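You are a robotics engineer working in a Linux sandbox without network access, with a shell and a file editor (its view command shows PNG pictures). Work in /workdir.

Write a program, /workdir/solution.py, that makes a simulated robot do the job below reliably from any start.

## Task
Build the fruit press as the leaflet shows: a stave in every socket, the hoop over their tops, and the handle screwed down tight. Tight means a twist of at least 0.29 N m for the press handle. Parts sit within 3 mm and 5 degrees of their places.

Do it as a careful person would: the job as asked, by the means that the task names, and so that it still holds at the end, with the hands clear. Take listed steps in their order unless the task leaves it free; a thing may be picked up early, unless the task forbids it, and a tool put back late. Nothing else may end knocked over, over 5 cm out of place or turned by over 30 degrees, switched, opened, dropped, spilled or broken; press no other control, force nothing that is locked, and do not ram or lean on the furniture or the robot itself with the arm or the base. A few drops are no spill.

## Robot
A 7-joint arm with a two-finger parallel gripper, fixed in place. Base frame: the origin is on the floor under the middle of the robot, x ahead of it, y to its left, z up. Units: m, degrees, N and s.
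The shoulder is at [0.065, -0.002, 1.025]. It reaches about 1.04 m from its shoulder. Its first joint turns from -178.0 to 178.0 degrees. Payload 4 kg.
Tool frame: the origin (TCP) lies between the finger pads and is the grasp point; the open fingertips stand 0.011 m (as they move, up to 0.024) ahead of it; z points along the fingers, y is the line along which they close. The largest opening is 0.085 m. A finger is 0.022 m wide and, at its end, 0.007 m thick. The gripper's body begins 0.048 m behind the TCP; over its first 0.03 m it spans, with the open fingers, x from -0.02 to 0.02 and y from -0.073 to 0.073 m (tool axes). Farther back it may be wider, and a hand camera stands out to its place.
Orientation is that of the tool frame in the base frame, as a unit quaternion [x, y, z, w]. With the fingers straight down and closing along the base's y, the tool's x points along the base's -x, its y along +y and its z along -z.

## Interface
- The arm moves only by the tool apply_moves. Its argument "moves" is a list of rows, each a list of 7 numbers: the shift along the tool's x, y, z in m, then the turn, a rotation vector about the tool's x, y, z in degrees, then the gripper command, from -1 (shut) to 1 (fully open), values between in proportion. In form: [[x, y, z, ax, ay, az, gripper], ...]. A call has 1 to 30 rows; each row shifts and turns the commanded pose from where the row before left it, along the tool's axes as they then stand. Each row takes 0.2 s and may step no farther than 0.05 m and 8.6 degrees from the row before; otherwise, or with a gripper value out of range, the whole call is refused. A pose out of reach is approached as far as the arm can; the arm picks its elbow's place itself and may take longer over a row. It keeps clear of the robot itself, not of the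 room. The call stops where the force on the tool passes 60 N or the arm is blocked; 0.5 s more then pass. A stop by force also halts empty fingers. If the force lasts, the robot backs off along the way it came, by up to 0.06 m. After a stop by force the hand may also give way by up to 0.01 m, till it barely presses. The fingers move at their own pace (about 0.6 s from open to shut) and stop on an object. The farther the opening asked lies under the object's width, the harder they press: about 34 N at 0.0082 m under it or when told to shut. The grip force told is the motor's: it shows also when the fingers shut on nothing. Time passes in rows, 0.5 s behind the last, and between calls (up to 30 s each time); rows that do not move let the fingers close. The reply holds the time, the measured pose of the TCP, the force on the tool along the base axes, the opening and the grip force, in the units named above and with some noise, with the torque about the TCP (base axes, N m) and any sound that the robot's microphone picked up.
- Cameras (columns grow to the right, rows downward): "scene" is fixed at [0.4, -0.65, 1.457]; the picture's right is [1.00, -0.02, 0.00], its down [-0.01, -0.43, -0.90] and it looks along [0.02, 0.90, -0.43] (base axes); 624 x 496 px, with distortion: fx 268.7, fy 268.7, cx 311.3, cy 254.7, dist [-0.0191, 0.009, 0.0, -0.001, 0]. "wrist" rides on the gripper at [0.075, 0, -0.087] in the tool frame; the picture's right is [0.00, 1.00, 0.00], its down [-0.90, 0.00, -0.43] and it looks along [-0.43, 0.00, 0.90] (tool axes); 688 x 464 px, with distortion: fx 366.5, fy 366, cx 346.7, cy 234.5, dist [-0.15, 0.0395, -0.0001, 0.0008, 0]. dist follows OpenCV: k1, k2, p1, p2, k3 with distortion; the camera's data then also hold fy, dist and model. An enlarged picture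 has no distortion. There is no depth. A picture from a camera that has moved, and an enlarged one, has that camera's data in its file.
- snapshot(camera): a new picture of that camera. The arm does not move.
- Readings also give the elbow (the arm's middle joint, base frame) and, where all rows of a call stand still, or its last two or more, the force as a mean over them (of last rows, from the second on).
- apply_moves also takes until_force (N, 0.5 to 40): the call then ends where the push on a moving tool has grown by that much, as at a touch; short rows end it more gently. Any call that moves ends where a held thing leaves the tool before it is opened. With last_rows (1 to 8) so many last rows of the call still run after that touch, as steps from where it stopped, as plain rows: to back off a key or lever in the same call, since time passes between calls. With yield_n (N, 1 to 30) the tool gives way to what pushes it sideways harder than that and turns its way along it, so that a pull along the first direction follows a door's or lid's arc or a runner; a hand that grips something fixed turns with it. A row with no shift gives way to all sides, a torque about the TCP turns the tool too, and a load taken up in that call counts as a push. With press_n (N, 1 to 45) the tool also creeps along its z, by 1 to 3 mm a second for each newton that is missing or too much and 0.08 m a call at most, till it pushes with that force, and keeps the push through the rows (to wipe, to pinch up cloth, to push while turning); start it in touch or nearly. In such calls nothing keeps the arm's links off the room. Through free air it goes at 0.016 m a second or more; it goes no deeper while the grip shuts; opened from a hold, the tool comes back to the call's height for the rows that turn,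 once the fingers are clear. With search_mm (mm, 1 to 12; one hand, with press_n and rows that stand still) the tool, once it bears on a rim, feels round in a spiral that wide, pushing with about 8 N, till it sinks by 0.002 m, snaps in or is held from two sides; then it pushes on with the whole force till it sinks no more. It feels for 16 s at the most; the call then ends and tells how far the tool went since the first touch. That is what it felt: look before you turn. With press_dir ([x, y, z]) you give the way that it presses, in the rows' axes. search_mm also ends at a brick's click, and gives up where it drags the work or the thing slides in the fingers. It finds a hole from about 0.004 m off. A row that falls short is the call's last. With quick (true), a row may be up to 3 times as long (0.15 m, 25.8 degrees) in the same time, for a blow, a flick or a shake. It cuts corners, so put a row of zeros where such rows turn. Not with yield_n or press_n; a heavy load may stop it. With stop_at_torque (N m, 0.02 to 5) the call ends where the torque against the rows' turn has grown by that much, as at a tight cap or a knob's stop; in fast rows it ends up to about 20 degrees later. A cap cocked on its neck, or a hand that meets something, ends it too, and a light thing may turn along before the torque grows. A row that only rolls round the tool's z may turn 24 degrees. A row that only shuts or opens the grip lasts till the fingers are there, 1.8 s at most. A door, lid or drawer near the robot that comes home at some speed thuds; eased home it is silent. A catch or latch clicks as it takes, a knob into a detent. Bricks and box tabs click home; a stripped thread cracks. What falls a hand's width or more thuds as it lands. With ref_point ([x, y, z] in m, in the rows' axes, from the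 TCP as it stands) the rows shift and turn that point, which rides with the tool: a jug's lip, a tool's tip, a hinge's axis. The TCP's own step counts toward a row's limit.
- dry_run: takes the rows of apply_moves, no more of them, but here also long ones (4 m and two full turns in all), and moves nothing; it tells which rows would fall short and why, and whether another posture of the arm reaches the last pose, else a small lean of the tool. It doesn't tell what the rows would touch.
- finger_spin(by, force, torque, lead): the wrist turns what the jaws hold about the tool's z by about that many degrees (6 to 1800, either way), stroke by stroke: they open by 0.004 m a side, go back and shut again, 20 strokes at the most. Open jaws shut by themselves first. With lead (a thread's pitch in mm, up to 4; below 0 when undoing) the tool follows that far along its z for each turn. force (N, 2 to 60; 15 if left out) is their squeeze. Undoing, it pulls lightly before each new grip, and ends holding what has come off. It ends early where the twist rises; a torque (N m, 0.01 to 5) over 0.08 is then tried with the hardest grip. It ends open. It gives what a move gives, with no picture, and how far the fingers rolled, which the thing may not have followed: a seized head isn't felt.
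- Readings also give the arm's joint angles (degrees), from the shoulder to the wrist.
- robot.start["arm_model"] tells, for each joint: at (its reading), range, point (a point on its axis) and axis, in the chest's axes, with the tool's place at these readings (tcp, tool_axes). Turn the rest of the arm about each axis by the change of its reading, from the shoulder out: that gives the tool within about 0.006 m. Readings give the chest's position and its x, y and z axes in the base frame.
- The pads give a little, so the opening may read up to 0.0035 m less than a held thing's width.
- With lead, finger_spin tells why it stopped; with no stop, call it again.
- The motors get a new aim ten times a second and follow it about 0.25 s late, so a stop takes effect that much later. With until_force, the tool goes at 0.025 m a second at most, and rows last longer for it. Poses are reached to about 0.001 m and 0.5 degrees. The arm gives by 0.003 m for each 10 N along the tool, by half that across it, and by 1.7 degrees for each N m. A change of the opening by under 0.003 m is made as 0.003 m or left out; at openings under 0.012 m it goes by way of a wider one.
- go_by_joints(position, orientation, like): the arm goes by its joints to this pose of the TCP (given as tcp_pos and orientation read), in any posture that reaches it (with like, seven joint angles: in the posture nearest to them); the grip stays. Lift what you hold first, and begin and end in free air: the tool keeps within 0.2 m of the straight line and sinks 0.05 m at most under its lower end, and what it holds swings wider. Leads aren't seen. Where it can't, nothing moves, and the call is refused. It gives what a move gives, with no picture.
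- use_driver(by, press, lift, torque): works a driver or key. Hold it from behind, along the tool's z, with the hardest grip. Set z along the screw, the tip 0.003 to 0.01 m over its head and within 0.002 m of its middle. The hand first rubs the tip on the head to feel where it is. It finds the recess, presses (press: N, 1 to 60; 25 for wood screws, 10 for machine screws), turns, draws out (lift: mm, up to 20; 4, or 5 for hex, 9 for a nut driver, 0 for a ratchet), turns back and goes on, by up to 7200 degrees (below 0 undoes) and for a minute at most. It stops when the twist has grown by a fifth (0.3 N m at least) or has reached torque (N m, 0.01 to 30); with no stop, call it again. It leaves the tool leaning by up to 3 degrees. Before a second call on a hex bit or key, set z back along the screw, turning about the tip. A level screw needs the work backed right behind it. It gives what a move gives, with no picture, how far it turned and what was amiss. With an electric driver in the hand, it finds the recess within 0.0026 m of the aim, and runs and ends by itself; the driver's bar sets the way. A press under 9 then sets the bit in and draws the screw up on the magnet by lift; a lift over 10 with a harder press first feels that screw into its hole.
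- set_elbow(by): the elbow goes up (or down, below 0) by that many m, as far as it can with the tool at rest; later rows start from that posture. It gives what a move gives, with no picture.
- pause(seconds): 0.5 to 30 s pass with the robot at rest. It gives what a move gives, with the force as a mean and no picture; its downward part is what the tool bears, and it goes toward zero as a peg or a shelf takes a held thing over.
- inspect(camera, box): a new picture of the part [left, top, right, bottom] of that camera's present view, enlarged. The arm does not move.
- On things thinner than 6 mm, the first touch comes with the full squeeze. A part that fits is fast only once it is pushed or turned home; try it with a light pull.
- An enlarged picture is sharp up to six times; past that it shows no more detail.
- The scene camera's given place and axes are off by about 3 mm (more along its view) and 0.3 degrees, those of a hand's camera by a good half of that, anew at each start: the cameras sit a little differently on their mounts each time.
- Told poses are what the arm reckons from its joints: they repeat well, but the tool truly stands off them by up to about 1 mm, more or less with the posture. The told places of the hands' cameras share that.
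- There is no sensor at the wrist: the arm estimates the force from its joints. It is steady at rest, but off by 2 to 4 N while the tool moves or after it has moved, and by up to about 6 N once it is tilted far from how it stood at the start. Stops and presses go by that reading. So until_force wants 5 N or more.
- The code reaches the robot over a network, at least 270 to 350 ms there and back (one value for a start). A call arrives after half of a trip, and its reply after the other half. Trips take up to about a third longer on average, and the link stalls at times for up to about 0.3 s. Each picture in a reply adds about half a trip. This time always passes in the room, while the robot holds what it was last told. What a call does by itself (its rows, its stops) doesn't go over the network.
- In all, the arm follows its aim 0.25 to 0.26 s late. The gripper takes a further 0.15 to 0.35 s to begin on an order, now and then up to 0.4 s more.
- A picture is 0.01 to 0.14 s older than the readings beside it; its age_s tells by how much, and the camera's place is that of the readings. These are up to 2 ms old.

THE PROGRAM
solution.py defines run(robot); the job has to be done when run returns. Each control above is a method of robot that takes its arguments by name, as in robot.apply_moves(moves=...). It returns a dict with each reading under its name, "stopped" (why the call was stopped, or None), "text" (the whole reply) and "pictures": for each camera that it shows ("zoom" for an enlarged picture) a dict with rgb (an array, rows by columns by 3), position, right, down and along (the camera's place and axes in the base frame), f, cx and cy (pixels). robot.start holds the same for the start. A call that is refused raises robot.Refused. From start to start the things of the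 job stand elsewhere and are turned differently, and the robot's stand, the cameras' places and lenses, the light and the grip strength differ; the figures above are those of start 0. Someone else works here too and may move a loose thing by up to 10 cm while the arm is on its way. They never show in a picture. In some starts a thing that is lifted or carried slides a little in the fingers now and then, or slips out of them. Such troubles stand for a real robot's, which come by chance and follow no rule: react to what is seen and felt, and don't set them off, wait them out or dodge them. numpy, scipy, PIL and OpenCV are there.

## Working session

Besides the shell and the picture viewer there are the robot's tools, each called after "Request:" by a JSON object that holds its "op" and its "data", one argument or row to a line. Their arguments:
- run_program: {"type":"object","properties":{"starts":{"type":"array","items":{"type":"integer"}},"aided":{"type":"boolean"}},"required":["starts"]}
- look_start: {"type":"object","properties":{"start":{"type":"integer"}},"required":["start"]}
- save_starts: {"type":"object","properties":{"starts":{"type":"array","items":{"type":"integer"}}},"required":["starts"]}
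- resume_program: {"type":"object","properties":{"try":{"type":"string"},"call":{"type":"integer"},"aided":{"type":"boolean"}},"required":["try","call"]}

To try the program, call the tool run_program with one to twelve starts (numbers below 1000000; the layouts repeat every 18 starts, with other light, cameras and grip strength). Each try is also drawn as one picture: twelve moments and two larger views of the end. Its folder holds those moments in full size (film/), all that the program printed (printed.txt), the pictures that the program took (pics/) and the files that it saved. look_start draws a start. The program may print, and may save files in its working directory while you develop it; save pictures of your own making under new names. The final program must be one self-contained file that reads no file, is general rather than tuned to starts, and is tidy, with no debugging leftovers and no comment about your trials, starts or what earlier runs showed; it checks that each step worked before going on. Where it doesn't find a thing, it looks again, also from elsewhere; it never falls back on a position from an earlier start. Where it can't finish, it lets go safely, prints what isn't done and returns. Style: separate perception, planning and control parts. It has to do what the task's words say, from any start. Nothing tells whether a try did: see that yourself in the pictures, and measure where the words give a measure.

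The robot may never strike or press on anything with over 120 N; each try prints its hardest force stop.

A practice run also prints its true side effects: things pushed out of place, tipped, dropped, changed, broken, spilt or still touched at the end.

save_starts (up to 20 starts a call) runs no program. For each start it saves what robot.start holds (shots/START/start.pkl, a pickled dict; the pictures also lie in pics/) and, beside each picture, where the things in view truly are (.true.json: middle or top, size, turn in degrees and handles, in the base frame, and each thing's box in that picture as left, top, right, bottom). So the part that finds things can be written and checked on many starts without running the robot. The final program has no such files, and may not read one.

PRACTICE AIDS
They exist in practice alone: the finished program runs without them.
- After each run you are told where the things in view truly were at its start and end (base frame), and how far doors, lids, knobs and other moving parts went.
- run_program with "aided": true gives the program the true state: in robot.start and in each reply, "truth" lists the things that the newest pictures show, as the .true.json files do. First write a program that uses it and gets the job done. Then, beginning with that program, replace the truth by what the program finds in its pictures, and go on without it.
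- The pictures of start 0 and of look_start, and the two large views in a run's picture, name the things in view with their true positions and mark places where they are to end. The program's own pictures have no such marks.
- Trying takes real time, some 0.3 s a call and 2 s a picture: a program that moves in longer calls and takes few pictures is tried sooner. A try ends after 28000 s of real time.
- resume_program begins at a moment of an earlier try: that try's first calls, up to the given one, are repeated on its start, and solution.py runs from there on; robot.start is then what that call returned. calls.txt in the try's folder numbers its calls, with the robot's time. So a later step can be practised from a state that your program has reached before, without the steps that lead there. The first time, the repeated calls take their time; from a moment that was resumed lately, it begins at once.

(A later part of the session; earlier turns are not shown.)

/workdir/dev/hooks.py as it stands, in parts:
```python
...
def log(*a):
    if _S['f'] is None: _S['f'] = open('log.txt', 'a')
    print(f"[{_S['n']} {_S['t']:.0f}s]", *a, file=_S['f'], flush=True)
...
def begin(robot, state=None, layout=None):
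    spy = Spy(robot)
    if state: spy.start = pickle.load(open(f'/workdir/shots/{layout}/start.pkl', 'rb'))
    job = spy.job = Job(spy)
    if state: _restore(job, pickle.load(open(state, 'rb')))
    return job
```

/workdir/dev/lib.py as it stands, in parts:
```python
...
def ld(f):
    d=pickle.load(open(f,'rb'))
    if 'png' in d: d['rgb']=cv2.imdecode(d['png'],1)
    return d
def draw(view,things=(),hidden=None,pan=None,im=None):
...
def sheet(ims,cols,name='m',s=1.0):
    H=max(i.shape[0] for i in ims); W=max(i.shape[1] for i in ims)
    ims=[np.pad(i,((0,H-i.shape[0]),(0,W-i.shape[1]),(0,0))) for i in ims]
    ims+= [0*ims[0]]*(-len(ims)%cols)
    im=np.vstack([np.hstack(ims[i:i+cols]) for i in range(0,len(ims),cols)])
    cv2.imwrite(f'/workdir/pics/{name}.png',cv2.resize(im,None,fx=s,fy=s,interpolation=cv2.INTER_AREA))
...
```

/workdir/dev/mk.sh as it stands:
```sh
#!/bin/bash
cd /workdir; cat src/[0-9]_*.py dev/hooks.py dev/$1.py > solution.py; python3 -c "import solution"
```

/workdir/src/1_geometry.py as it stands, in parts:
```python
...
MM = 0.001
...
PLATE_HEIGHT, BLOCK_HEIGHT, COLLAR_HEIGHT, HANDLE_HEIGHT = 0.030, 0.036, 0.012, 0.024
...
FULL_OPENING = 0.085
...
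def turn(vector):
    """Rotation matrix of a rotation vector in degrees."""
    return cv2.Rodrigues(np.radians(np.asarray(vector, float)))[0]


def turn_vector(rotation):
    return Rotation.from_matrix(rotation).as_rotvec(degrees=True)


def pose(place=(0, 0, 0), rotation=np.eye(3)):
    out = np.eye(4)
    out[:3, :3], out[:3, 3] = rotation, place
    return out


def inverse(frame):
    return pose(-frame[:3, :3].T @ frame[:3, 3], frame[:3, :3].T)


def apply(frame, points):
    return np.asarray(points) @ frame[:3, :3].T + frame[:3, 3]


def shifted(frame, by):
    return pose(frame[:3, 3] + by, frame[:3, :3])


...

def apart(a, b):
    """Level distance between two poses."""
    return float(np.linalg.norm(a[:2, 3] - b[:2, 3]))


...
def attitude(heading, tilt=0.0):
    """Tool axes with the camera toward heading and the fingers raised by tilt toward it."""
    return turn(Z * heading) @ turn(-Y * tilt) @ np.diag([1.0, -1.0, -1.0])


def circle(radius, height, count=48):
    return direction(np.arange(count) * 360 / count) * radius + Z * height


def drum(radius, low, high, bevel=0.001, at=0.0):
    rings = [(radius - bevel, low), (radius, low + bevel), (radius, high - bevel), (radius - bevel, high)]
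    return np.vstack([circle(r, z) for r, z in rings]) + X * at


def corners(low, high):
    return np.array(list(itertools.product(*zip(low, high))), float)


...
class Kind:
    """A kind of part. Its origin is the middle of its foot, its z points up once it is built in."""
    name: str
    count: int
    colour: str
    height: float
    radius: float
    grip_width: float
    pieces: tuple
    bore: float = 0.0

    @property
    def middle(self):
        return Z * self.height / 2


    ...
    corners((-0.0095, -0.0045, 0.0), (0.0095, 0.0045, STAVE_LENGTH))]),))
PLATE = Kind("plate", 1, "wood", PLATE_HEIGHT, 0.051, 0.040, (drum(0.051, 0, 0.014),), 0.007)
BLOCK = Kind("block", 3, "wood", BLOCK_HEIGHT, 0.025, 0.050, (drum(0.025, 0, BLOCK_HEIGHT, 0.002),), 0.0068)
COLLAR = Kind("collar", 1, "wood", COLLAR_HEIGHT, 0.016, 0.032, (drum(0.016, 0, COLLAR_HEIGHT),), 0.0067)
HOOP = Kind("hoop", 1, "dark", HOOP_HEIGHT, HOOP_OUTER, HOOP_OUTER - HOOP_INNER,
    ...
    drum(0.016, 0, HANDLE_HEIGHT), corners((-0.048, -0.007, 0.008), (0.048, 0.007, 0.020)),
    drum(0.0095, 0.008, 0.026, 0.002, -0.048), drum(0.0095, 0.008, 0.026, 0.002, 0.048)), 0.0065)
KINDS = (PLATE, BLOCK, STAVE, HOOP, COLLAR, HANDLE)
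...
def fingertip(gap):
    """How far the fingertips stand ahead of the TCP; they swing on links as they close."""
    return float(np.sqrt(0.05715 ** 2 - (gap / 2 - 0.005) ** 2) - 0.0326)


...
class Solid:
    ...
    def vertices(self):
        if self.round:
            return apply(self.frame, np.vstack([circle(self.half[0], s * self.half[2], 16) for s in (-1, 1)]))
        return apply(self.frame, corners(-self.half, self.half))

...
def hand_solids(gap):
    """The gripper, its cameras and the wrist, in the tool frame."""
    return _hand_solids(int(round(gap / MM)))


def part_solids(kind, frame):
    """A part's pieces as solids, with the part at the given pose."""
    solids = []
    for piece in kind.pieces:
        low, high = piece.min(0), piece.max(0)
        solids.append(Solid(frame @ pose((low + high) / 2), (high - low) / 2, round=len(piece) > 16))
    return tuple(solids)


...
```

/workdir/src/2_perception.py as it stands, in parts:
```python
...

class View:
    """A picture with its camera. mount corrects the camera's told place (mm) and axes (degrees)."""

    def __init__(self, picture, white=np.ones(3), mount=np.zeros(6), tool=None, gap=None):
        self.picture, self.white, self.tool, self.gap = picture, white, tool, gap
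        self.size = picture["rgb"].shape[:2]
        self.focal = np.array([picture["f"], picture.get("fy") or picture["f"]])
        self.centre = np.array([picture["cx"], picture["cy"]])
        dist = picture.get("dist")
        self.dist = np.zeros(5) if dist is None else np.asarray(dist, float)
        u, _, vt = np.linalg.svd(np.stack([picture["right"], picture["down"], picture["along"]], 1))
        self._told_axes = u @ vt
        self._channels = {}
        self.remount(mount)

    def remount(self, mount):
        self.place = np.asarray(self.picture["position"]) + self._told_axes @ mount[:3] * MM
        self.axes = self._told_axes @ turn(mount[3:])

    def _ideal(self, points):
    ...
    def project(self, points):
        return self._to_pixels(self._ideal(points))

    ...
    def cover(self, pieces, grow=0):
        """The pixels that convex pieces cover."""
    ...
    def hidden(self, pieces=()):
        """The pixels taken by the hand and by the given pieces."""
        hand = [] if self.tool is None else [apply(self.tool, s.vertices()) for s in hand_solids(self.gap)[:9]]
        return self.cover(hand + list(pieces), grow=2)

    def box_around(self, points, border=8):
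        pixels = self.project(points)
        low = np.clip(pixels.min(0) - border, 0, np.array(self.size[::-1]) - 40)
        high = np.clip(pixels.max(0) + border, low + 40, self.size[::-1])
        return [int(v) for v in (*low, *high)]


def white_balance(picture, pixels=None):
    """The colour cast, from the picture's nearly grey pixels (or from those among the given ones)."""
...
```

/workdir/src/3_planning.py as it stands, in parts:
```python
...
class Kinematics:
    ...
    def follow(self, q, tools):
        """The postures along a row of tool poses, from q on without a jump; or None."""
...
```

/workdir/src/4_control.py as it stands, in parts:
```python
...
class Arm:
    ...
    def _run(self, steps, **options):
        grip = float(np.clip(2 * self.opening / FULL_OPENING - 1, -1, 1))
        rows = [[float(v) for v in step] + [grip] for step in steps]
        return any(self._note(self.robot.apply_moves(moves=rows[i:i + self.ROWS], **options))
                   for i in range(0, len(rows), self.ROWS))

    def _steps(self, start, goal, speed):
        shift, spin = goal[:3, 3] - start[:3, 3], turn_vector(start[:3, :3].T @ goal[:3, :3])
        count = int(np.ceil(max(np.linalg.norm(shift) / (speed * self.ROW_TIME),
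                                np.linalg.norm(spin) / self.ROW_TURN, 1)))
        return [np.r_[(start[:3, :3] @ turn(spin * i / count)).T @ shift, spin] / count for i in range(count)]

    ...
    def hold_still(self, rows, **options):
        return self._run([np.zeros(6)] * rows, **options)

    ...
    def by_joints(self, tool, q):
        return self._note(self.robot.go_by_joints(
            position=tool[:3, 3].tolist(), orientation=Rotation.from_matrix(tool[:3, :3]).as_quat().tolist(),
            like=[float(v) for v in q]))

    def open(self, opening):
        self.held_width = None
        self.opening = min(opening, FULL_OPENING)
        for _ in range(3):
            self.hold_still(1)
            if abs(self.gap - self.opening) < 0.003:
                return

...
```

View /workdir/pics/m.png

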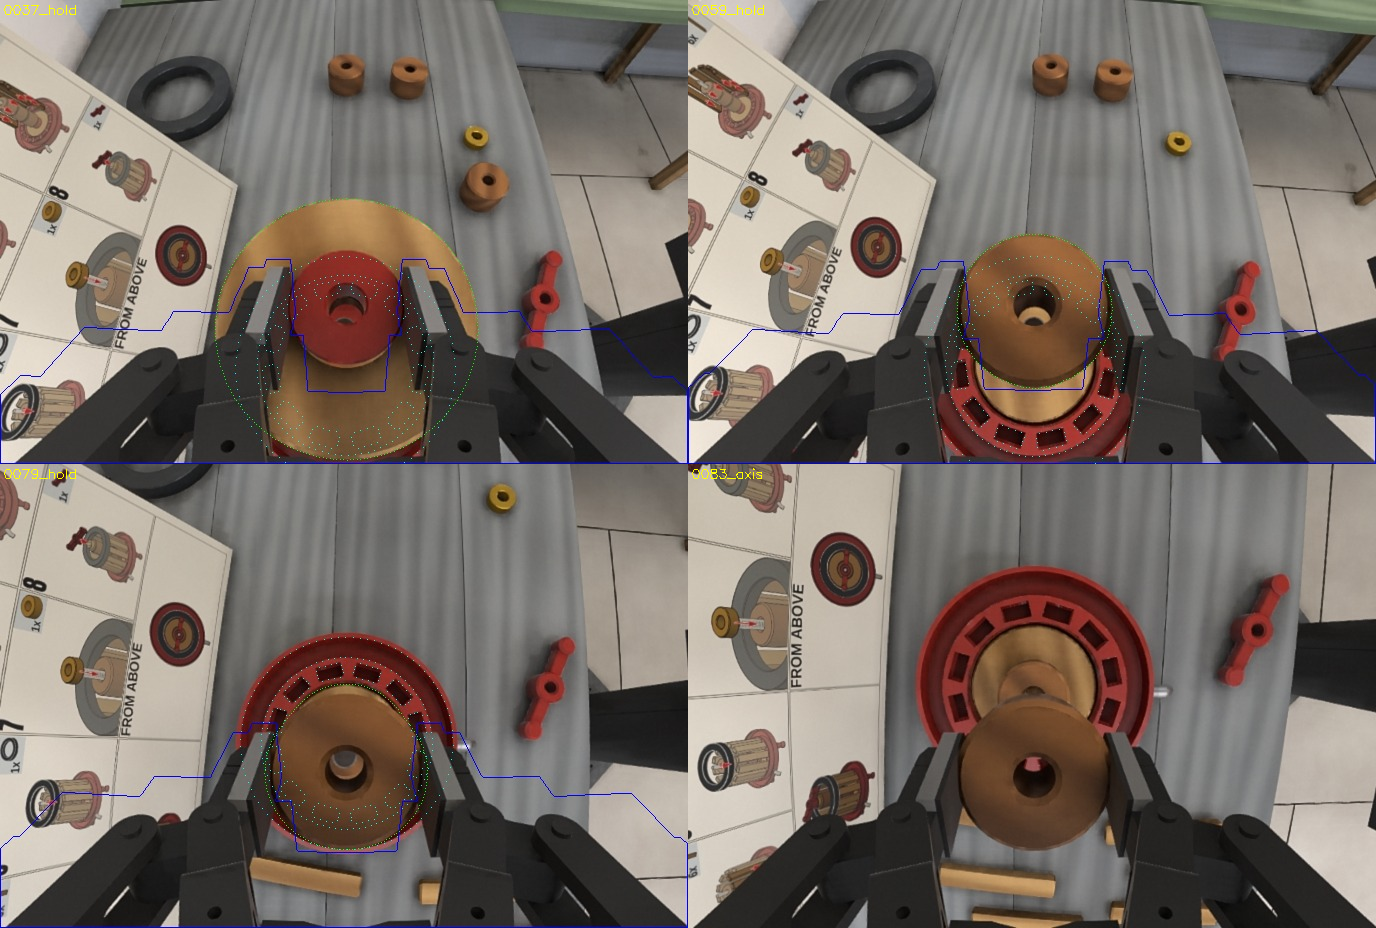

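```bash
cd /workdir/runs/006_start4 && sed -n 28,46p trace.txt | cut -c1-260; sed -n 36,43p calls.txt | cut -c1-400
```

```text
28 49.0 apply_moves {'moves': (1, [0.0, 0.0, 0.0, 0.0, 0.0, 0.0], 0.36)} -> [0.607, -0.2423, 1.1004] [-1.1, -2.1, -1.3] [0.16, -0.18, 0.32] 0.0584 0.1 [-14.1, 25.1, 0.4, 70.3, 20.5, 66.4, -51.0]
29 53.9 go_by_joints {} -> [0.6411, -0.1832, 0.8125] [-0.2, -2.0, -1.2] [0.04, 0.12, 0.2] 0.0584 0.1 [2.1, 75.8, 1.4, 35.9, 39.9, 97.5, -126.5]
30 53.9 snapshot {'camera': 'wrist'} ->
31 55.6 apply_moves {'moves': (2, [-18.6, 0.1, 16.6, -0.1, 0.0, 0.2], 0.36)} -> [0.6406, -0.1841, 0.7875] [0.6, -2.2, -1.2] [0.1, 0.07, 0.04] 0.058 0.1 [2.1, 78.0, 1.8, 35.4, 39.4, 96.1, -127.9]
32 56.8 apply_moves {'moves': (2, [-7.1, 0.1, 5.6, 0.1, 0.0, -0.2], 0.36), 'until_force': 10} -> [0.6404, -0.1842, 0.7787] [0.8, -2.3, -0.9] [0.15, 0.12, 0.1] 0.058 0.0 [2.1, 78.8, 1.9, 35.2, 39.3, 95.7, -128.3]
33 58.9 apply_moves {'moves': (1, [0.0, 0.0, 0.0, 0.0, 0.0, 0.0], -1.0)} -> [0.6408, -0.1839, 0.7788] [0.7, -1.9, -2.2] [-0.08, 0.1, 0.05] 0.04 30.8 [2.2, 78.5, 1.9, 35.9, 39.3, 95.1, -128.3]
34 60.3 apply_moves {'moves': (2, [30.6, -0.1, -25.8, 0.0, 0.0, 0.0], -1.0)} -> [0.641, -0.1836, 0.8192] [0.2, -2.2, -4.6] [-0.03, 0.27, -0.2] 0.04 31.1 [2.3, 74.8, 2.4, 36.8, 39.1, 97.1, -126.3]
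35 63.1 go_by_joints {} -> [0.6746, -0.04, 1.0234] [0.1, -1.3, -4.0] [0.08, 0.05, 0.15] 0.04 31.3 [18.2, 52.9, 1.7, 47.2, 45.9, 96.1, -108.7]
36 64.6 go_by_joints {} -> [0.6247, 0.0346, 1.006] [0.1, -2.2, -4.5] [-0.05, -0.08, 0.1] 0.04 31.3 [26.0, 50.4, 1.3, 55.7, 43.3, 97.5, -118.4]
37 64.6 snapshot {'camera': 'wrist'} ->
38 66.8 apply_moves {'moves': (1, [-12.0, -0.6, 10.1, 0.2, -0.4, 0.2], -1.0)} -> [0.6262, 0.0348, 0.99] [-0.2, -2.1, -4.3] [0.05, 0.06, 0.2] 0.04 30.7 [25.9, 51.0, 1.3, 57.0, 42.8, 95.6, -120.1]
39 67.8 apply_moves {'moves': (1, [0.3, 0.9, -0.1, -0.1, 0.1, -0.0], -1.0)} -> [0.6249, 0.0349, 0.9911] [0.2, -2.1, -4.1] [0.2, 0.18, -0.01] 0.04 31.0 [26.0, 50.7, 1.3, 57.4, 42.8, 95.5, -120.2]
40 68.8 apply_moves {'moves': (1, [-0.4, -0.4, 0.7, -0.2, 0.2, -0.1], -1.0)} -> [0.6249, 0.0347, 0.9903] [0.5, -2.3, -4.6] [0.2, 0.19, -0.07] 0.04 30.6 [26.1, 51.2, 1.4, 57.0, 42.9, 95.9, -119.9]
41 68.8 snapshot {'camera': 'wrist'} ->
42 76.1 apply_moves {'moves': (30, [-100.8, 0.2, 86.2, 0.2, -0.2, 0.2], -1.0), 'until_force': 8} -> [0.6264, 0.0332, 0.8578] [1.2, -1.4, -3.0] [0.15, 0.34, 0.13] 0.04 30.5 [26.0, 60.0, 1.6, 63.8, 42.5, 83.9, -130.6]
43 79.1 apply_moves {'moves': (11, [-30.7, 0.2, 26.2, 0.0, 0.0, 0.0], -1.0), 'until_force': 8} -> [0.6267, 0.0335, 0.819] [0.5, -1.8, -0.7] [0.17, 0.25, 0.14] 0.04 31.1 [26.3, 63.6, 2.2, 63.8, 42.3, 81.2, -132.8]
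44 80.5 apply_moves {'moves': (1, [0.0, 0.0, 0.0, 0.0, 0.0, 0.0], 0.22)} -> [0.6269, 0.0328, 0.8173] [0.4, -2.0, -0.7] [0.17, 0.17, 0.11] 0.0524 0.1 [26.2, 63.7, 2.2, 63.9, 42.3, 81.0, -132.9]
45 81.9 apply_moves {'moves': (3, [-0.0, 0.0, -70.0, 0.0, 0.0, 0.0], 0.22)} -> [0.6261, 0.0862, 0.863] [0.8, -2.2, -2.8] [-0.02, 0.01, 0.19] 0.0524 0.0 [29.7, 63.0, 0.5, 55.8, 41.1, 90.6, -130.2]
46 81.9 snapshot {'camera': 'wrist'} ->
36 64.6 s go_by_joints
37 64.9 s snapshot
38 66.8 s apply_moves
39 67.8 s apply_moves
40 68.8 s apply_moves
41 69.1 s snapshot
42 76.1 s apply_moves
43 79.1 s apply_moves
```

```bash
cd /workdir && cat > dev/x2.py <<'EOF'
def run(robot):
    job=begin(robot,'/workdir/runs/006_start4/state_survey.pkl',4)
    arm=job.arm
    print(list(robot.start.keys()))
    g=pose((0.5,0.2,1.05),attitude(20,0)); q=job.kin.follow(arm.q,[g])[0]
    arm.by_joints(g,q)
    def rep(n,c):
        t=arm.tool; print(f"{n:10s}", ((t-c)[:3,3]*1000).round(1), turn_vector(t[:3,:3]@c[:3,:3].T).round(2), arm.reading['time_s'])
    c=g; rep('joints',c)
    def go(n,d,speed,**o):
        nonlocal c
        n2=shifted(c,np.array(d)*MM); arm._run(arm._steps(c,n2,speed),**o); c=n2; rep(n,c)
    arm.hold_still(1); rep('still',c)
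    arm.hold_still(5); rep('still5',c)
    go('down100',(0,0,-100),0.12)
    arm.hold_still(1); rep('still',c)
    arm.hold_still(5); rep('still5',c)
    go('up100',(0,0,100),0.12)
    go('down100',(0,0,-100),0.12)
    go('up100',(0,0,100),0.12)
    go('down30s',(0,0,-30),0.02)
    go('down30f',(0,0,-30),0.02,until_force=8)
    go('down30f',(0,0,-30),0.02,until_force=8)
    go('down5f',(0,0,-5),0.005,until_force=8)
    for i in range(4): go('x.3',(0.3,0,0),0.1)
    for i in range(4): go('x-.3',(-0.3,0,0),0.1)
    for i in range(3): go('y.3',(0,0.3,0),0.1)
    for i in range(3): go('y-.3',(0,-0.3,0),0.1)
    go('x50',(50,0,0),0.1);arm.hold_still(3); rep('still3',c)
    go('y50',(0,50,0),0.1);arm.hold_still(3); rep('still3',c)
    go('x-50',(-50,0,0),0.1);go('y-50',(0,-50,0),0.1)
    for d in ((0,0,10),(1,0,0),(0,-1,-10),(30,10,-10)):
        c=shifted(c,np.array(d)*MM); arm.by_joints(c,job.kin.follow(arm.q,[c])[0]); rep('joints',c)
EOF
dev/mk.sh x2
```

```text
(no output)
```

Request:
{"op": "resume_program", "data": {
  "try": "006_start4",
  "call": 27
}}

```text
start 4: the program ran to its end; ended at 100 s after 37 calls; force stops 0; side effects: none; picture: runs/007_start4/film.png
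truly, at the start (base frame, m): fruit press pan middle [0.614, 0.024, 0.843], turned -90.0 degrees; pressing plate middle [0.637, -0.193, 0.755], turned -103.0 degrees; pressing block middle [0.464, -0.169, 0.758], turned -100.0 degrees; pressing block middle [0.539, -0.347, 0.758], turned 173.0 degrees; pressing block middle [0.625, -0.352, 0.758], turned 137.0 degrees; thrust collar middle [0.456, -0.252, 0.746], turned -62.0 degrees; oak stave middle [0.486, 0.178, 0.746], turned -90.0 degrees; oak stave middle [0.455, 0.232, 0.746], turned -95.0 degrees; oak stave middle [0.473, 0.282, 0.746], turned -93.0 degrees; oak stave middle [0.458, 0.339, 0.746], turned -94.0 degrees; oak stave middle [0.449, 0.398, 0.746], turned -91.0 degrees; oak stave middle [0.535, 0.508, 0.746], turned -71.0 degrees; oak stave middle [0.671, 0.163, 0.746], turned -98.0 degrees; oak stave middle [0.662, 0.239, 0.746], turned -95.0 degrees; oak stave middle [0.628, 0.294, 0.746], turned -94.0 degrees; oak stave middle [0.617, 0.347, 0.746], turned -93.0 degrees
truly, at the end (base frame, m): fruit press pan middle [0.614, 0.024, 0.843], turned -90.0 degrees; pressing plate middle [0.637, -0.193, 0.755], turned -103.0 degrees; pressing block middle [0.464, -0.169, 0.758], turned -100.0 degrees; pressing block middle [0.539, -0.347, 0.758], turned 173.0 degrees; pressing block middle [0.625, -0.352, 0.758], turned 137.0 degrees; thrust collar middle [0.456, -0.252, 0.746], turned -62.0 degrees; oak stave middle [0.486, 0.178, 0.746], turned -90.0 degrees; oak stave middle [0.455, 0.232, 0.746], turned -95.0 degrees; oak stave middle [0.473, 0.282, 0.746], turned -93.0 degrees; oak stave middle [0.458, 0.339, 0.746], turned -94.0 degrees; oak stave middle [0.449, 0.398, 0.746], turned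 -91.0 degrees; oak stave middle [0.535, 0.508, 0.746], turned -71.0 degrees; oak stave middle [0.671, 0.163, 0.746], turned -98.0 degrees; oak stave middle [0.662, 0.239, 0.746], turned -95.0 degrees; oak stave middle [0.628, 0.294, 0.746], turned -94.0 degrees; oak stave middle [0.617, 0.347, 0.746], turned -93.0 degrees
['stopped', 'text', 'time_s', 'tcp_pos', 'orientation', 'force', 'moment', 'finger_gap', 'grasp_force', 'joint angles', 'elbow', 'chest position', 'chest axes', 'taken', 'pictures', 'arm_model']
joints     [ 0.   0.4 -0.4] [-0.11 -0.02  0.04] 50.3
still      [ 0.3  0.1 -0.3] [-0.11 -0.02  0.04] 51.3
still5     [ 0.3  0.1 -0.3] [-0.11 -0.02  0.04] 53.1
down100    [ 0.1  0.2 -0.6] [-0.11 -0.02  0.04] 55.1
still      [ 0.1  0.3 -0.2] [-0.11 -0.02  0.04] 56.1
still5     [ 0.1  0.3 -0.3] [-0.11 -0.02  0.04] 57.9
up100      [-0.4  0.2  0. ] [ 0.02 -0.11  0.04] 59.7
down100    [ 0.1  0.2 -0.5] [-0.11 -0.02  0.04] 61.5
up100      [-0.4  0.2  0.6] [-0.09 -0.13  0.04] 63.5
down30s    [-0.1  0.5 -0.5] [-0.11 -0.02  0.04] 65.9
down30f    [ 0.2  0.5 -1.2] [-0.11 -0.02  0.04] 68.3
down30f    [ 0.4  0.2 -1.8] [-0.11 -0.02  0.04] 70.7
down5f     [ 0.6  0.  -0.9] [-0.11 -0.02  0.04] 72.7
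x.3        [ 0.4  0.1 -0.6] [-0.11 -0.02  0.04] 73.7
x.3        [ 0.1  0.  -0.7] [-0.11 -0.02  0.04] 74.7
x.3        [-0.2  0.1 -0.7] [-0.11 -0.02  0.04] 75.8
x.3        [ 0.2  0.2 -1.3] [-0.11 -0.02  0.04] 76.8
x-.3       [ 0.4  0.4 -0.9] [-0.11 -0.02  0.04] 77.8
x-.3       [ 0.7  0.4 -1. ] [-0.11 -0.02  0.04] 78.8
x-.3       [-0.4  0.3 -1.4] [-0.09 -0.13  0.04] 80.0
x-.3       [-0.2  0.3 -1.5] [-0.11 -0.02  0.04] 81.0
y.3        [-0.2  0.  -1.5] [-0.11 -0.02  0.04] 82.0
y.3        [ 0.3  0.3 -1.4] [-0.11 -0.02  0.04] 83.1
y.3        [ 0.4  0.  -1.4] [-0.11 -0.02  0.04] 84.1
y-.3       [ 0.4  0.3 -1.4] [-0.11 -0.02  0.04] 85.1
y-.3       [ 0.4  0.6 -1.4] [-0.11 -0.02  0.04] 86.1
y-.3       [-0.3  0.1 -1.1] [-0.11 -0.02  0.04] 87.1
x50        [ 0.1  0.  -1.4] [-0.02  0.11 -0.08] 88.5
still3     [-0.3  0.2 -1. ] [-0.11 -0.02  0.04] 89.9
y50        [-0.3  0.6 -1.3] [-0.23 -0.04  0.04] 91.3
still3     [-0.4  0.3 -1.2] [-0.11 -0.02  0.04] 92.7
x-50       [-0.5  0.3 -1.5] [-0.09 -0.13  0.04] 94.1
y-50       [-0.3  0.3 -1.1] [ 0.02 -0.11  0.04] 95.5
joints     [0.5 0.4 0. ] [-0.11 -0.02  0.04] 96.6
joints     [ 0.  -0.1  0. ] [-0.11 -0.02  0.04] 97.6
joints     [-0.2  0.3 -0.5] [-0.11 -0.02  0.04] 98.7
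joints     [ 0.5  0.7 -0.5] [-0.13  0.09  0.04] 99.9
```

```bash
cd /workdir && cat > dev/t.py <<'EOF'
exec(open('/workdir/dev/lib.py').read())
def hand_in_sight(gap):
    g, tip = gap / 2 / MM, fingertip(gap) / MM
    pieces = [corners((-17, -60, -70), (17, 60, -50))]
    for s in (-1, 1):
        pieces += [corners((-11, s * g, tip - 38), (11, s * (g + 7.5), tip)),
                   np.vstack([corners((-8, s * (g + 6), tip - 12), (8, s * (g + 9), tip - 10)), corners((-8, s * (g + 6), tip - 38), (8, s * (g + 15), tip - 26))]),
                   np.vstack([corners((-19.5, s * (g - 1), tip - 48), (19.5, s * (g + 15), tip - 38)), corners((-19.5, s * 6, -60), (19.5, s * 20, -70))]),
                   np.vstack([corners((-14, s * (g + 10), tip - 52), (14, s * (g + 31), tip - 40)), corners((-14, s * 40, -75), (14, s * (60 + 0.3*g), -65))])]
    return [p * MM for p in pieces]
ims=[]
for n in ('0019','0030','0037','0079'):
    d=ld(f'runs/006_start4/{n}.pkl'); s=d['state']
    v=View(d,s['white'],s['mount'],s['tool'],s['gap'])
    print(s['gap'],d['position'],d['right'],d['along'],s['reading']['orientation'])
    m=v.cover([apply(s['tool'],p) for p in hand_in_sight(s['gap'])])
    im=(255*(d['rgb'][...,::-1]/255.)**0.6).astype(np.uint8).copy()
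    ims.append(draw(v,hidden=m,im=im)[220:])
sheet(ims,2)
EOF
python3 dev/t.py
```

```text
0.085 [0.6  0.4  1.21] [-0. -1.  0.] [ 0.03 -0.   -1.  ] [0.972, -0.001, 0.235, 0.002]
0.0584 [ 0.65 -0.17  0.93] [-0.87  0.5   0.  ] [-0.21 -0.36 -0.91] [-0.455, 0.784, -0.211, -0.366]
0.04 [0.63 0.05 1.12] [-1. -0.  0.] [-0.   -0.41 -0.91] [0.641, -0.641, 0.298, 0.298]
0.0497 [0.62 0.01 1.12] [-1.   -0.03 -0.  ] [ 0.   -0.08 -1.  ] [0.691, -0.675, 0.188, 0.18]
```

View /workdir/pics/m.png

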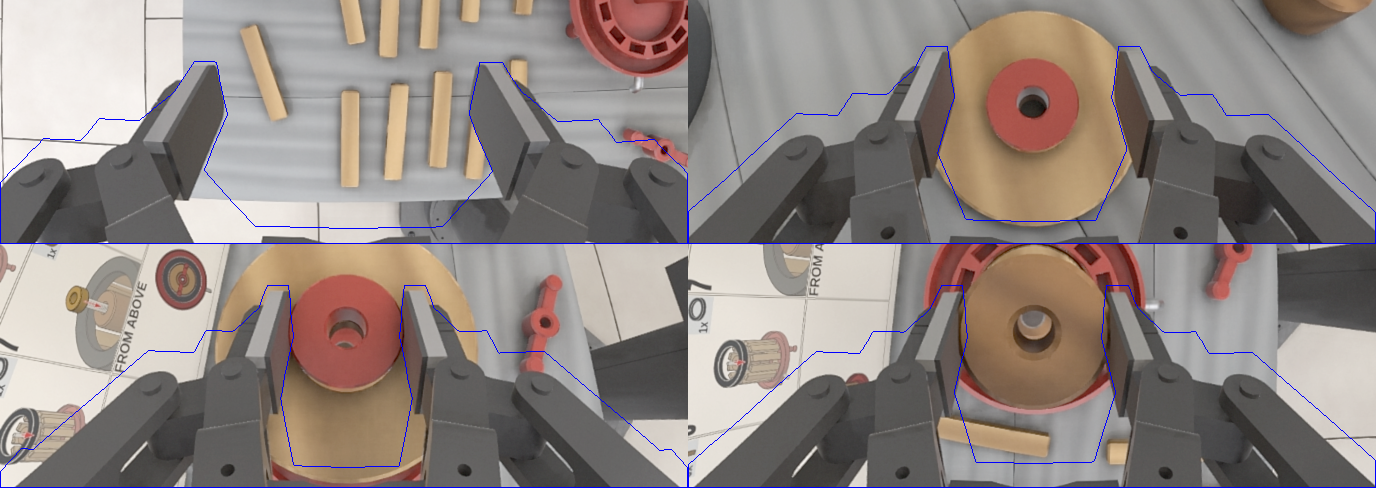

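```bash
cd /workdir && python3 - <<'EOF'
import re
p='src/1_geometry.py'; s=open(p).read()
s=s.replace('''def part_solids(kind, frame):''','''def hand_in_sight(gap):
    """The convex pieces of the gripper that its own camera sees, in the tool frame."""
    g, tip = gap / 2 / MM, fingertip(gap) / MM
    finger = [corners((-11, g, tip - 38), (11, g + 7.5, tip)),
              np.vstack([corners((-8, g + 6, tip - 10), (8, g + 10, tip - 8)),
                         corners((-8, g + 6, tip - 38), (8, g + 15, tip - 26))]),
              np.vstack([corners((-14, g + 3, tip - 46), (17, g + 15, tip - 38)),
                         corners((-14, 12, -70), (19.5, 20, -60))]),
              np.vstack([corners((-12, g + 10, tip - 52), (12, g + 31, tip - 42)),
                         corners((-12, 40, -75), (12, 56 + 0.4 * g, -65))])]
    return [corners((-17, -40, -70), (17, 40, -51)) * MM] + [p * [1, s, 1] * MM for p in finger for s in (-1, 1)]


def part_solids(kind, frame):''')
open(p,'w').write(s)
p='src/2_perception.py'; s=open(p).read()
s=s.replace("[apply(self.tool, s.vertices()) for s in hand_solids(self.gap)[:9]]","[apply(self.tool, piece) for piece in hand_in_sight(self.gap)]")
open(p,'w').write(s)
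EOF
cat > dev/t.py <<'EOF'
exec(open('/workdir/dev/lib.py').read())
ims=[]
np.set_printoptions(precision=7)
for n in ('0019','0030','0037','0079'):
    d=ld(f'runs/006_start4/{n}.pkl'); s=d['state']
    v=View(d,s['white'],s['mount'],s['tool'],s['gap'])
    print(s['gap'],d['position'],d['right'],d['along'],s['reading']['orientation'],[k for k in d if k not in('png','rgb','state')])
    print('  cam in tool',apply(inverse(s['tool']),d['position'])*1000, turn_vector(s['tool'][:3,:3].T@v._told_axes))
    im=(255*(d['rgb'][...,::-1]/255.)**0.6).astype(np.uint8).copy()
    ims.append(draw(v,hidden=v.hidden(),im=im)[220:])
sheet(ims,2)
EOF
python3 dev/t.py
```

```text
0.085 [0.5966 0.4038 1.2123] [-0.0012 -1.      0.0027] [ 0.0276 -0.0027 -0.9997] [0.972, -0.001, 0.235, 0.002] ['position', 'right', 'down', 'along', 'f', 'cx', 'cy', 'fy', 'dist', 'model', 'age_s', 'truth']
  cam in tool [ 75.7188881  -0.5958057 -87.2478939] [-20.021766  -20.1243491  88.2800541]
0.0584 [ 0.6508 -0.1664  0.9268] [-0.8679  0.4967  0.0043] [-0.2094 -0.3581 -0.9099] [-0.455, 0.784, -0.211, -0.366] ['position', 'right', 'down', 'along', 'f', 'cx', 'cy', 'fy', 'dist', 'model', 'age_s', 'truth']
  cam in tool [ 75.0527835   0.1849588 -88.362127 ] [-20.0336586 -19.9034782  88.2914152]
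0.04 [0.6251 0.0535 1.1199] [-1.     -0.0006  0.0026] [-0.0021 -0.4116 -0.9114] [0.641, -0.641, 0.298, 0.298] ['position', 'right', 'down', 'along', 'f', 'cx', 'cy', 'fy', 'dist', 'model', 'age_s', 'truth']
  cam in tool [ 74.9004775  -0.4       -87.8654566] [-20.1182556 -19.9639724  88.2519997]
0.0497 [0.625  0.0111 1.1187] [-0.9997 -0.0258 -0.0025] [ 0.0045 -0.0803 -0.9968] [0.691, -0.675, 0.188, 0.18] ['position', 'right', 'down', 'along', 'f', 'cx', 'cy', 'fy', 'dist', 'model', 'age_s', 'truth']
  cam in tool [ 74.4178888  -0.4768547 -88.2587131] [-20.1267746 -19.9331476  88.2685957]
```

View /workdir/pics/m.png

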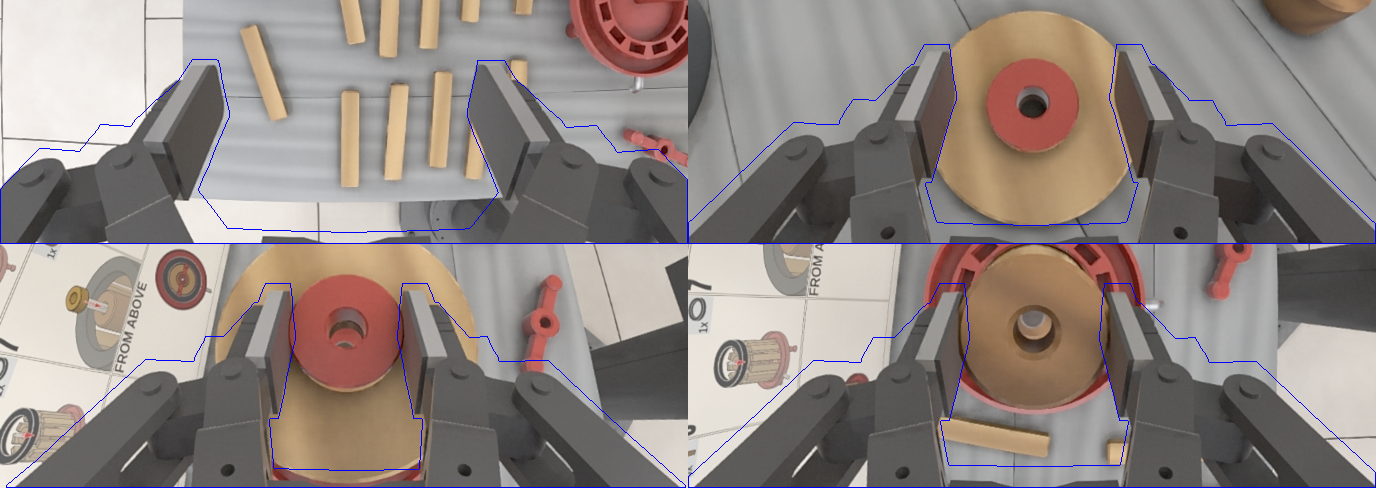

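```bash
cd /workdir && cat > dev/t.py <<'EOF'
exec(open('/workdir/dev/lib.py').read())
for i in range(18):
    s=ld(f'shots/{i}/start.pkl'); d=s['pictures']['wrist']; v=View(d)
    t=pose(s['tcp_pos'],Rotation.from_quat(s['orientation']).as_matrix())
    print(i,apply(inverse(t),d['position'])*1000, turn_vector(t[:3,:3].T@v._told_axes), d['f'],d['cx'],d['cy'],d['rgb'].shape)
EOF
python3 dev/t.py
```

```text
0 [ 75.    1.5 -87.6] [-20.08 -19.97  88.37] 366.5 346.7 234.5 (464, 688, 3)
1 [ 75.   -0.8 -87.6] [-19.91 -20.05  88.29] 366.5 346.7 234.5 (464, 688, 3)
2 [ 75.   -0.9 -87.8] [-19.86 -19.93  88.39] 366.5 346.7 234.5 (464, 688, 3)
3 [ 74.3   -0.72 -87.6 ] [-19.93 -19.78  88.24] 366.5 346.7 234.5 (464, 688, 3)
4 [ 75.     1.15 -87.9 ] [-19.86 -19.9   88.41] 366.5 346.7 234.5 (464, 688, 3)
5 [ 74.3    0.65 -87.3 ] [-20.1  -19.98  88.32] 366.5 346.7 234.5 (464, 688, 3)
6 [ 74.1  -0.5 -87.8] [-19.97 -19.98  88.3 ] 366.5 346.7 234.5 (464, 688, 3)
7 [ 75.03  -1.15 -87.95] [-19.98 -20.05  88.53] 366.5 346.7 234.5 (464, 688, 3)
8 [ 74.7   -1.38 -87.7 ] [-20.1  -19.89  88.45] 366.5 346.7 234.5 (464, 688, 3)
9 [ 74.1    0.62 -87.6 ] [-19.99 -19.89  88.41] 366.5 346.7 234.5 (464, 688, 3)
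10 [ 74.72   1.58 -87.85] [-19.96 -20.09  88.33] 366.5 346.7 234.5 (464, 688, 3)
11 [ 74.3   -0.82 -87.6 ] [-19.98 -20.06  88.27] 366.5 346.7 234.5 (464, 688, 3)
12 [ 76.2  -0.6 -87.7] [-20.1  -19.97  88.35] 366.5 346.7 234.5 (464, 688, 3)
13 [ 74.    1.1 -88.2] [-19.98 -19.96  88.31] 366.5 346.7 234.5 (464, 688, 3)
14 [ 76.6   -0.42 -87.9 ] [-20.04 -20.06  88.31] 366.5 346.7 234.5 (464, 688, 3)
15 [ 74.2    0.08 -87.6 ] [-19.96 -20.02  88.32] 366.5 346.7 234.5 (464, 688, 3)
16 [ 75.6   1.  -87.6] [-19.97 -20.05  88.37] 366.5 346.7 234.5 (464, 688, 3)
17 [ 74.1  -0.7 -87.5] [-20.05 -20.07  88.34] 366.5 346.7 234.5 (464, 688, 3)
```

```bash
cd /workdir && cat > src/4_control.py <<'EOF'
# =====================================================================================
# Control
# =====================================================================================

class Setback(Exception):
    """A step did not work; it may be tried again."""


class Slipped(Setback):
    """The held part has left the fingers."""


class Arm:
    """Moves the arm and the gripper. Keeps the newest readings, and the commanded pose as aim."""
    ROW_TIME, ROW_TURN, ROWS = 0.2, 8.0, 30

    def __init__(self, robot):
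        self.robot = robot
        self.reading = robot.start
        self.aim = self.tool
        self.opening = FULL_OPENING
        self.held_width = None

    @property
    def tool(self):
        return pose(self.reading["tcp_pos"], Rotation.from_quat(self.reading["orientation"]).as_matrix())

    @property
    def q(self):
        return np.array(self.reading["joint angles"], float)

    @property
    def gap(self):
        return float(np.clip(self.reading["finger_gap"], 0, FULL_OPENING))

    @property
    def force(self):
        return np.array(self.reading.get("mean force") or self.reading["force"], float)

    @property
    def twist(self):
        return float(self.reading["moment"][2])

    def _note(self, reply, path):
        """Keeps a reply's readings and how far along path the call got; tells whether it was cut short."""
        self.reading, stopped = reply, bool(reply.get("stopped"))
        self.aim = min(path, key=lambda at: difference(at, self.tool)) if stopped else path[-1]
        if difference(self.aim, self.tool) > 0.015:
            self.aim = self.tool
        if self.held_width is not None and self.gap < self.held_width - 0.007:
            self.held_width = None
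            raise Slipped("the part slipped out of the fingers")
        return stopped

    def _run(self, targets, **options):
        """One row to each target. Rows are rounded as the robot takes them, so no error adds up."""
        grip = float(np.clip(2 * self.opening / FULL_OPENING - 1, -1, 1))
        for first in range(0, len(targets), self.ROWS):
            rows, path = [], [self.aim]
            for target in targets[first:first + self.ROWS]:
                step = inverse(path[-1]) @ target
                shift, spin = step[:3, 3].round(4), turn_vector(step[:3, :3]).round(1)
                rows.append([*map(float, shift), *map(float, spin), grip])
                path += between(path[-1], path[-1] @ pose(shift, turn(spin)), 12)
            if self._note(self.robot.apply_moves(moves=rows, **options), path):
                return True
        return False

    def line(self, *goals, speed=0.12, **options):
        """Goes in straight lines through the goals; speed is one for all or one for each. True if stopped."""
        targets = []
        for start, goal, pace in zip((self.aim,) + goals, goals, np.broadcast_to(speed, len(goals))):
            step = inverse(start) @ goal
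            count = max(np.linalg.norm(step[:3, 3]) / (pace * self.ROW_TIME),
                        np.linalg.norm(turn_vector(step[:3, :3])) / self.ROW_TURN, 1)
            targets += between(start, goal, int(np.ceil(count)))
        return self._run(targets, **options)

    def rise(self, by, speed=0.12, **options):
        return self.line(shifted(self.aim, Z * by), speed=speed, **options)

    def hold_still(self, rows, **options):
        return self._run([self.aim] * rows, **options)

    def roll(self, angle, step, advance=0.0, **options):
        """Turns about the tool's z in steps, advancing along it. True if stopped."""
        shares = np.linspace(0, 1, int(np.ceil(abs(angle) / step)) + 1)[1:]
        return self._run([self.aim @ pose(Z * advance * s, turn(Z * angle * s)) for s in shares], **options)

    def by_joints(self, tool, q):
        reply = self.robot.go_by_joints(
            position=tool[:3, 3].tolist(), orientation=Rotation.from_matrix(tool[:3, :3]).as_quat().tolist(),
            like=[float(v) for v in q])
        return self._note(reply, [tool])

    def take_bearings(self):
        """In free air the tool stands at its aim, wherever a press or a stop has left that."""
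        if np.linalg.norm((self.aim - self.tool)[:3, 3]) > 0.001:
            log("  bearings", (self.aim - self.tool)[:3, 3] * 1000)  #DEV
            self.aim = pose(self.tool[:3, 3], self.aim[:3, :3])
        if np.linalg.norm(turn_vector(self.aim[:3, :3].T @ self.tool[:3, :3])) > 0.7:
            log("  bearings turn", turn_vector(self.aim[:3, :3].T @ self.tool[:3, :3]))  #DEV
            self.aim = self.tool

    def open(self, opening):
        self.held_width = None
        self.opening = min(opening, FULL_OPENING)
        for _ in range(3):
            self.hold_still(1)
            if abs(self.gap - self.opening) < 0.003:
                return

    def grip(self, width):
        """Shuts the fingers; tells whether they stopped on something of that width."""
        self.opening = 0.0
        self.hold_still(1)
        if self.gap > width + 0.002:
            self.hold_still(2)
        if not width - 0.005 < self.gap < width + 0.003:
            return False
        self.held_width = width
        return True


class Eyes:
    """Takes pictures and turns them into Views with the colour cast and the mounting error taken out."""

    def __init__(self, robot, arm):
        self.robot, self.arm = robot, arm
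        self.white = white_balance(robot.start["pictures"]["wrist"])
        self.mount = np.zeros(6)
        self.tool_from_camera = []

    def _view(self, picture):
        camera = told_camera(picture)
        self.tool_from_camera.append(inverse(camera) @ self.arm.tool)
        tool = camera @ rigid(np.median(self.tool_from_camera, axis=0))
        return View(picture, self.white, self.mount, tool, self.arm.gap)

    def wide(self):
        return self._view(self.robot.snapshot(camera="wrist")["pictures"]["wrist"])

    def enlarged(self, wide, points):
        """An enlarged picture of the place of the points in a wide picture from the same pose."""
        return self._view(self.robot.inspect(camera="wrist", box=wide.box_around(points))["pictures"]["zoom"])

    def scene(self):
        picture = self.robot.snapshot(camera="scene")["pictures"]["scene"]
        return View(picture, white_balance(picture))


EOF
python3 - <<'EOF'
p='src/1_geometry.py'; s=open(p).read()
s=s.replace('''def apart(a, b):''','''def rigid(frame):
    """The nearest pose with square axes."""
    u, _, vt = np.linalg.svd(frame[:3, :3])
    return pose(frame[:3, 3], u @ vt)


def between(a, b, count):
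    """Evenly spaced poses from a (left out) to b."""
    shift, spin = b[:3, 3] - a[:3, 3], turn_vector(a[:3, :3].T @ b[:3, :3])
    return [pose(a[:3, 3] + shift * s, a[:3, :3] @ turn(spin * s)) for s in np.linspace(0, 1, count + 1)[1:]]


def difference(a, b):
    """How far two poses differ; a degree counts about as a millimetre."""
    return float(np.linalg.norm((a - b)[:3] * [0.04, 0.04, 0.04, 1]))


def apart(a, b):''')
s=s.replace('''    pieces: tuple
    bore: float = 0.0
''','''    pieces: tuple
    bore: float = 0.0
    rims: tuple = ()
''')
s=s.replace('''    """A kind of part. Its origin is the middle of its foot, its z points up once it is built in."""''','''    """A kind of part. Its origin is the middle of its foot, its z points up once it is built in.

    pieces are the corners of its convex pieces, rims the radii of the round edges on its top.
    """''')
s=s.replace('''(drum(0.051, 0, 0.014),), 0.007)''','''(drum(0.051, 0, 0.014),), 0.007, (0.007, 0.0195))''')
s=s.replace('''(drum(0.025, 0, BLOCK_HEIGHT, 0.002),), 0.0068)''','''(drum(0.025, 0, BLOCK_HEIGHT, 0.002),), 0.0068,
             (0.0068,))''')
s=s.replace('''(drum(0.016, 0, COLLAR_HEIGHT),), 0.0067)''','''(drum(0.016, 0, COLLAR_HEIGHT),), 0.0067, (0.0067,))''')
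s=s.replace('''0.002, 0.048)), 0.0065)''','''0.002, 0.048)), 0.0065, (0.0065,))''')
open(p,'w').write(s)
p='src/2_perception.py'; s=open(p).read()
s=s.replace('''class View:
''','''def told_camera(picture):
    return rigid(pose(picture["position"], np.stack([picture["right"], picture["down"], picture["along"]], 1)))


class View:
''',1)
s=s.replace('''        u, _, vt = np.linalg.svd(np.stack([picture["right"], picture["down"], picture["along"]], 1))
        self._told_axes = u @ vt
''','')
s=s.replace('''        self.place = np.asarray(self.picture["position"]) + self._told_axes @ mount[:3] * MM
        self.axes = self._told_axes @ turn(mount[3:])
''','''        camera = told_camera(self.picture) @ pose(mount[:3] * MM, turn(mount[3:]))
        self.place, self.axes = camera[:3, 3], camera[:3, :3]
''')
open(p,'w').write(s)
EOF
cat > dev/t.py <<'EOF'
exec(open('/workdir/dev/lib.py').read())
ims=[]
K={k.name:k for k in KINDS}
for n in ('0037','0059','0079','0083'):
    d=ld(f'runs/006_start4/{n}.pkl'); s=d['state']
    if n!='0083': hf=s['held'][0][1]
    v=View(d,s['white'],s['mount'],s['tool'],s['gap']); k=K[s['held'][0][0]]; f=s['tool']@hf
    im=(255*(d['rgb'][...,::-1]/255.)**0.6).astype(np.uint8)[200:400,250:440]
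    im=cv2.resize(im,None,fx=3,fy=3,interpolation=cv2.INTER_CUBIC)
    C=[(0.0068,k.height),(0.0068,0)]+([(0.02,0.03)] if k is PLATE else [(0.023,0.036),(0.025,0.034)])
    for r,z in C:
        for u in v.project(apply(f,circle(r,z,24))): cv2.circle(im,tuple(int(x) for x in np.round((u-[250,200]+0.5)*3-0.5)),1,(0,255,0),-1)
    ims.append(im)
sheet(ims,2)
EOF
python3 dev/t.py
```

```text
(no output)
```

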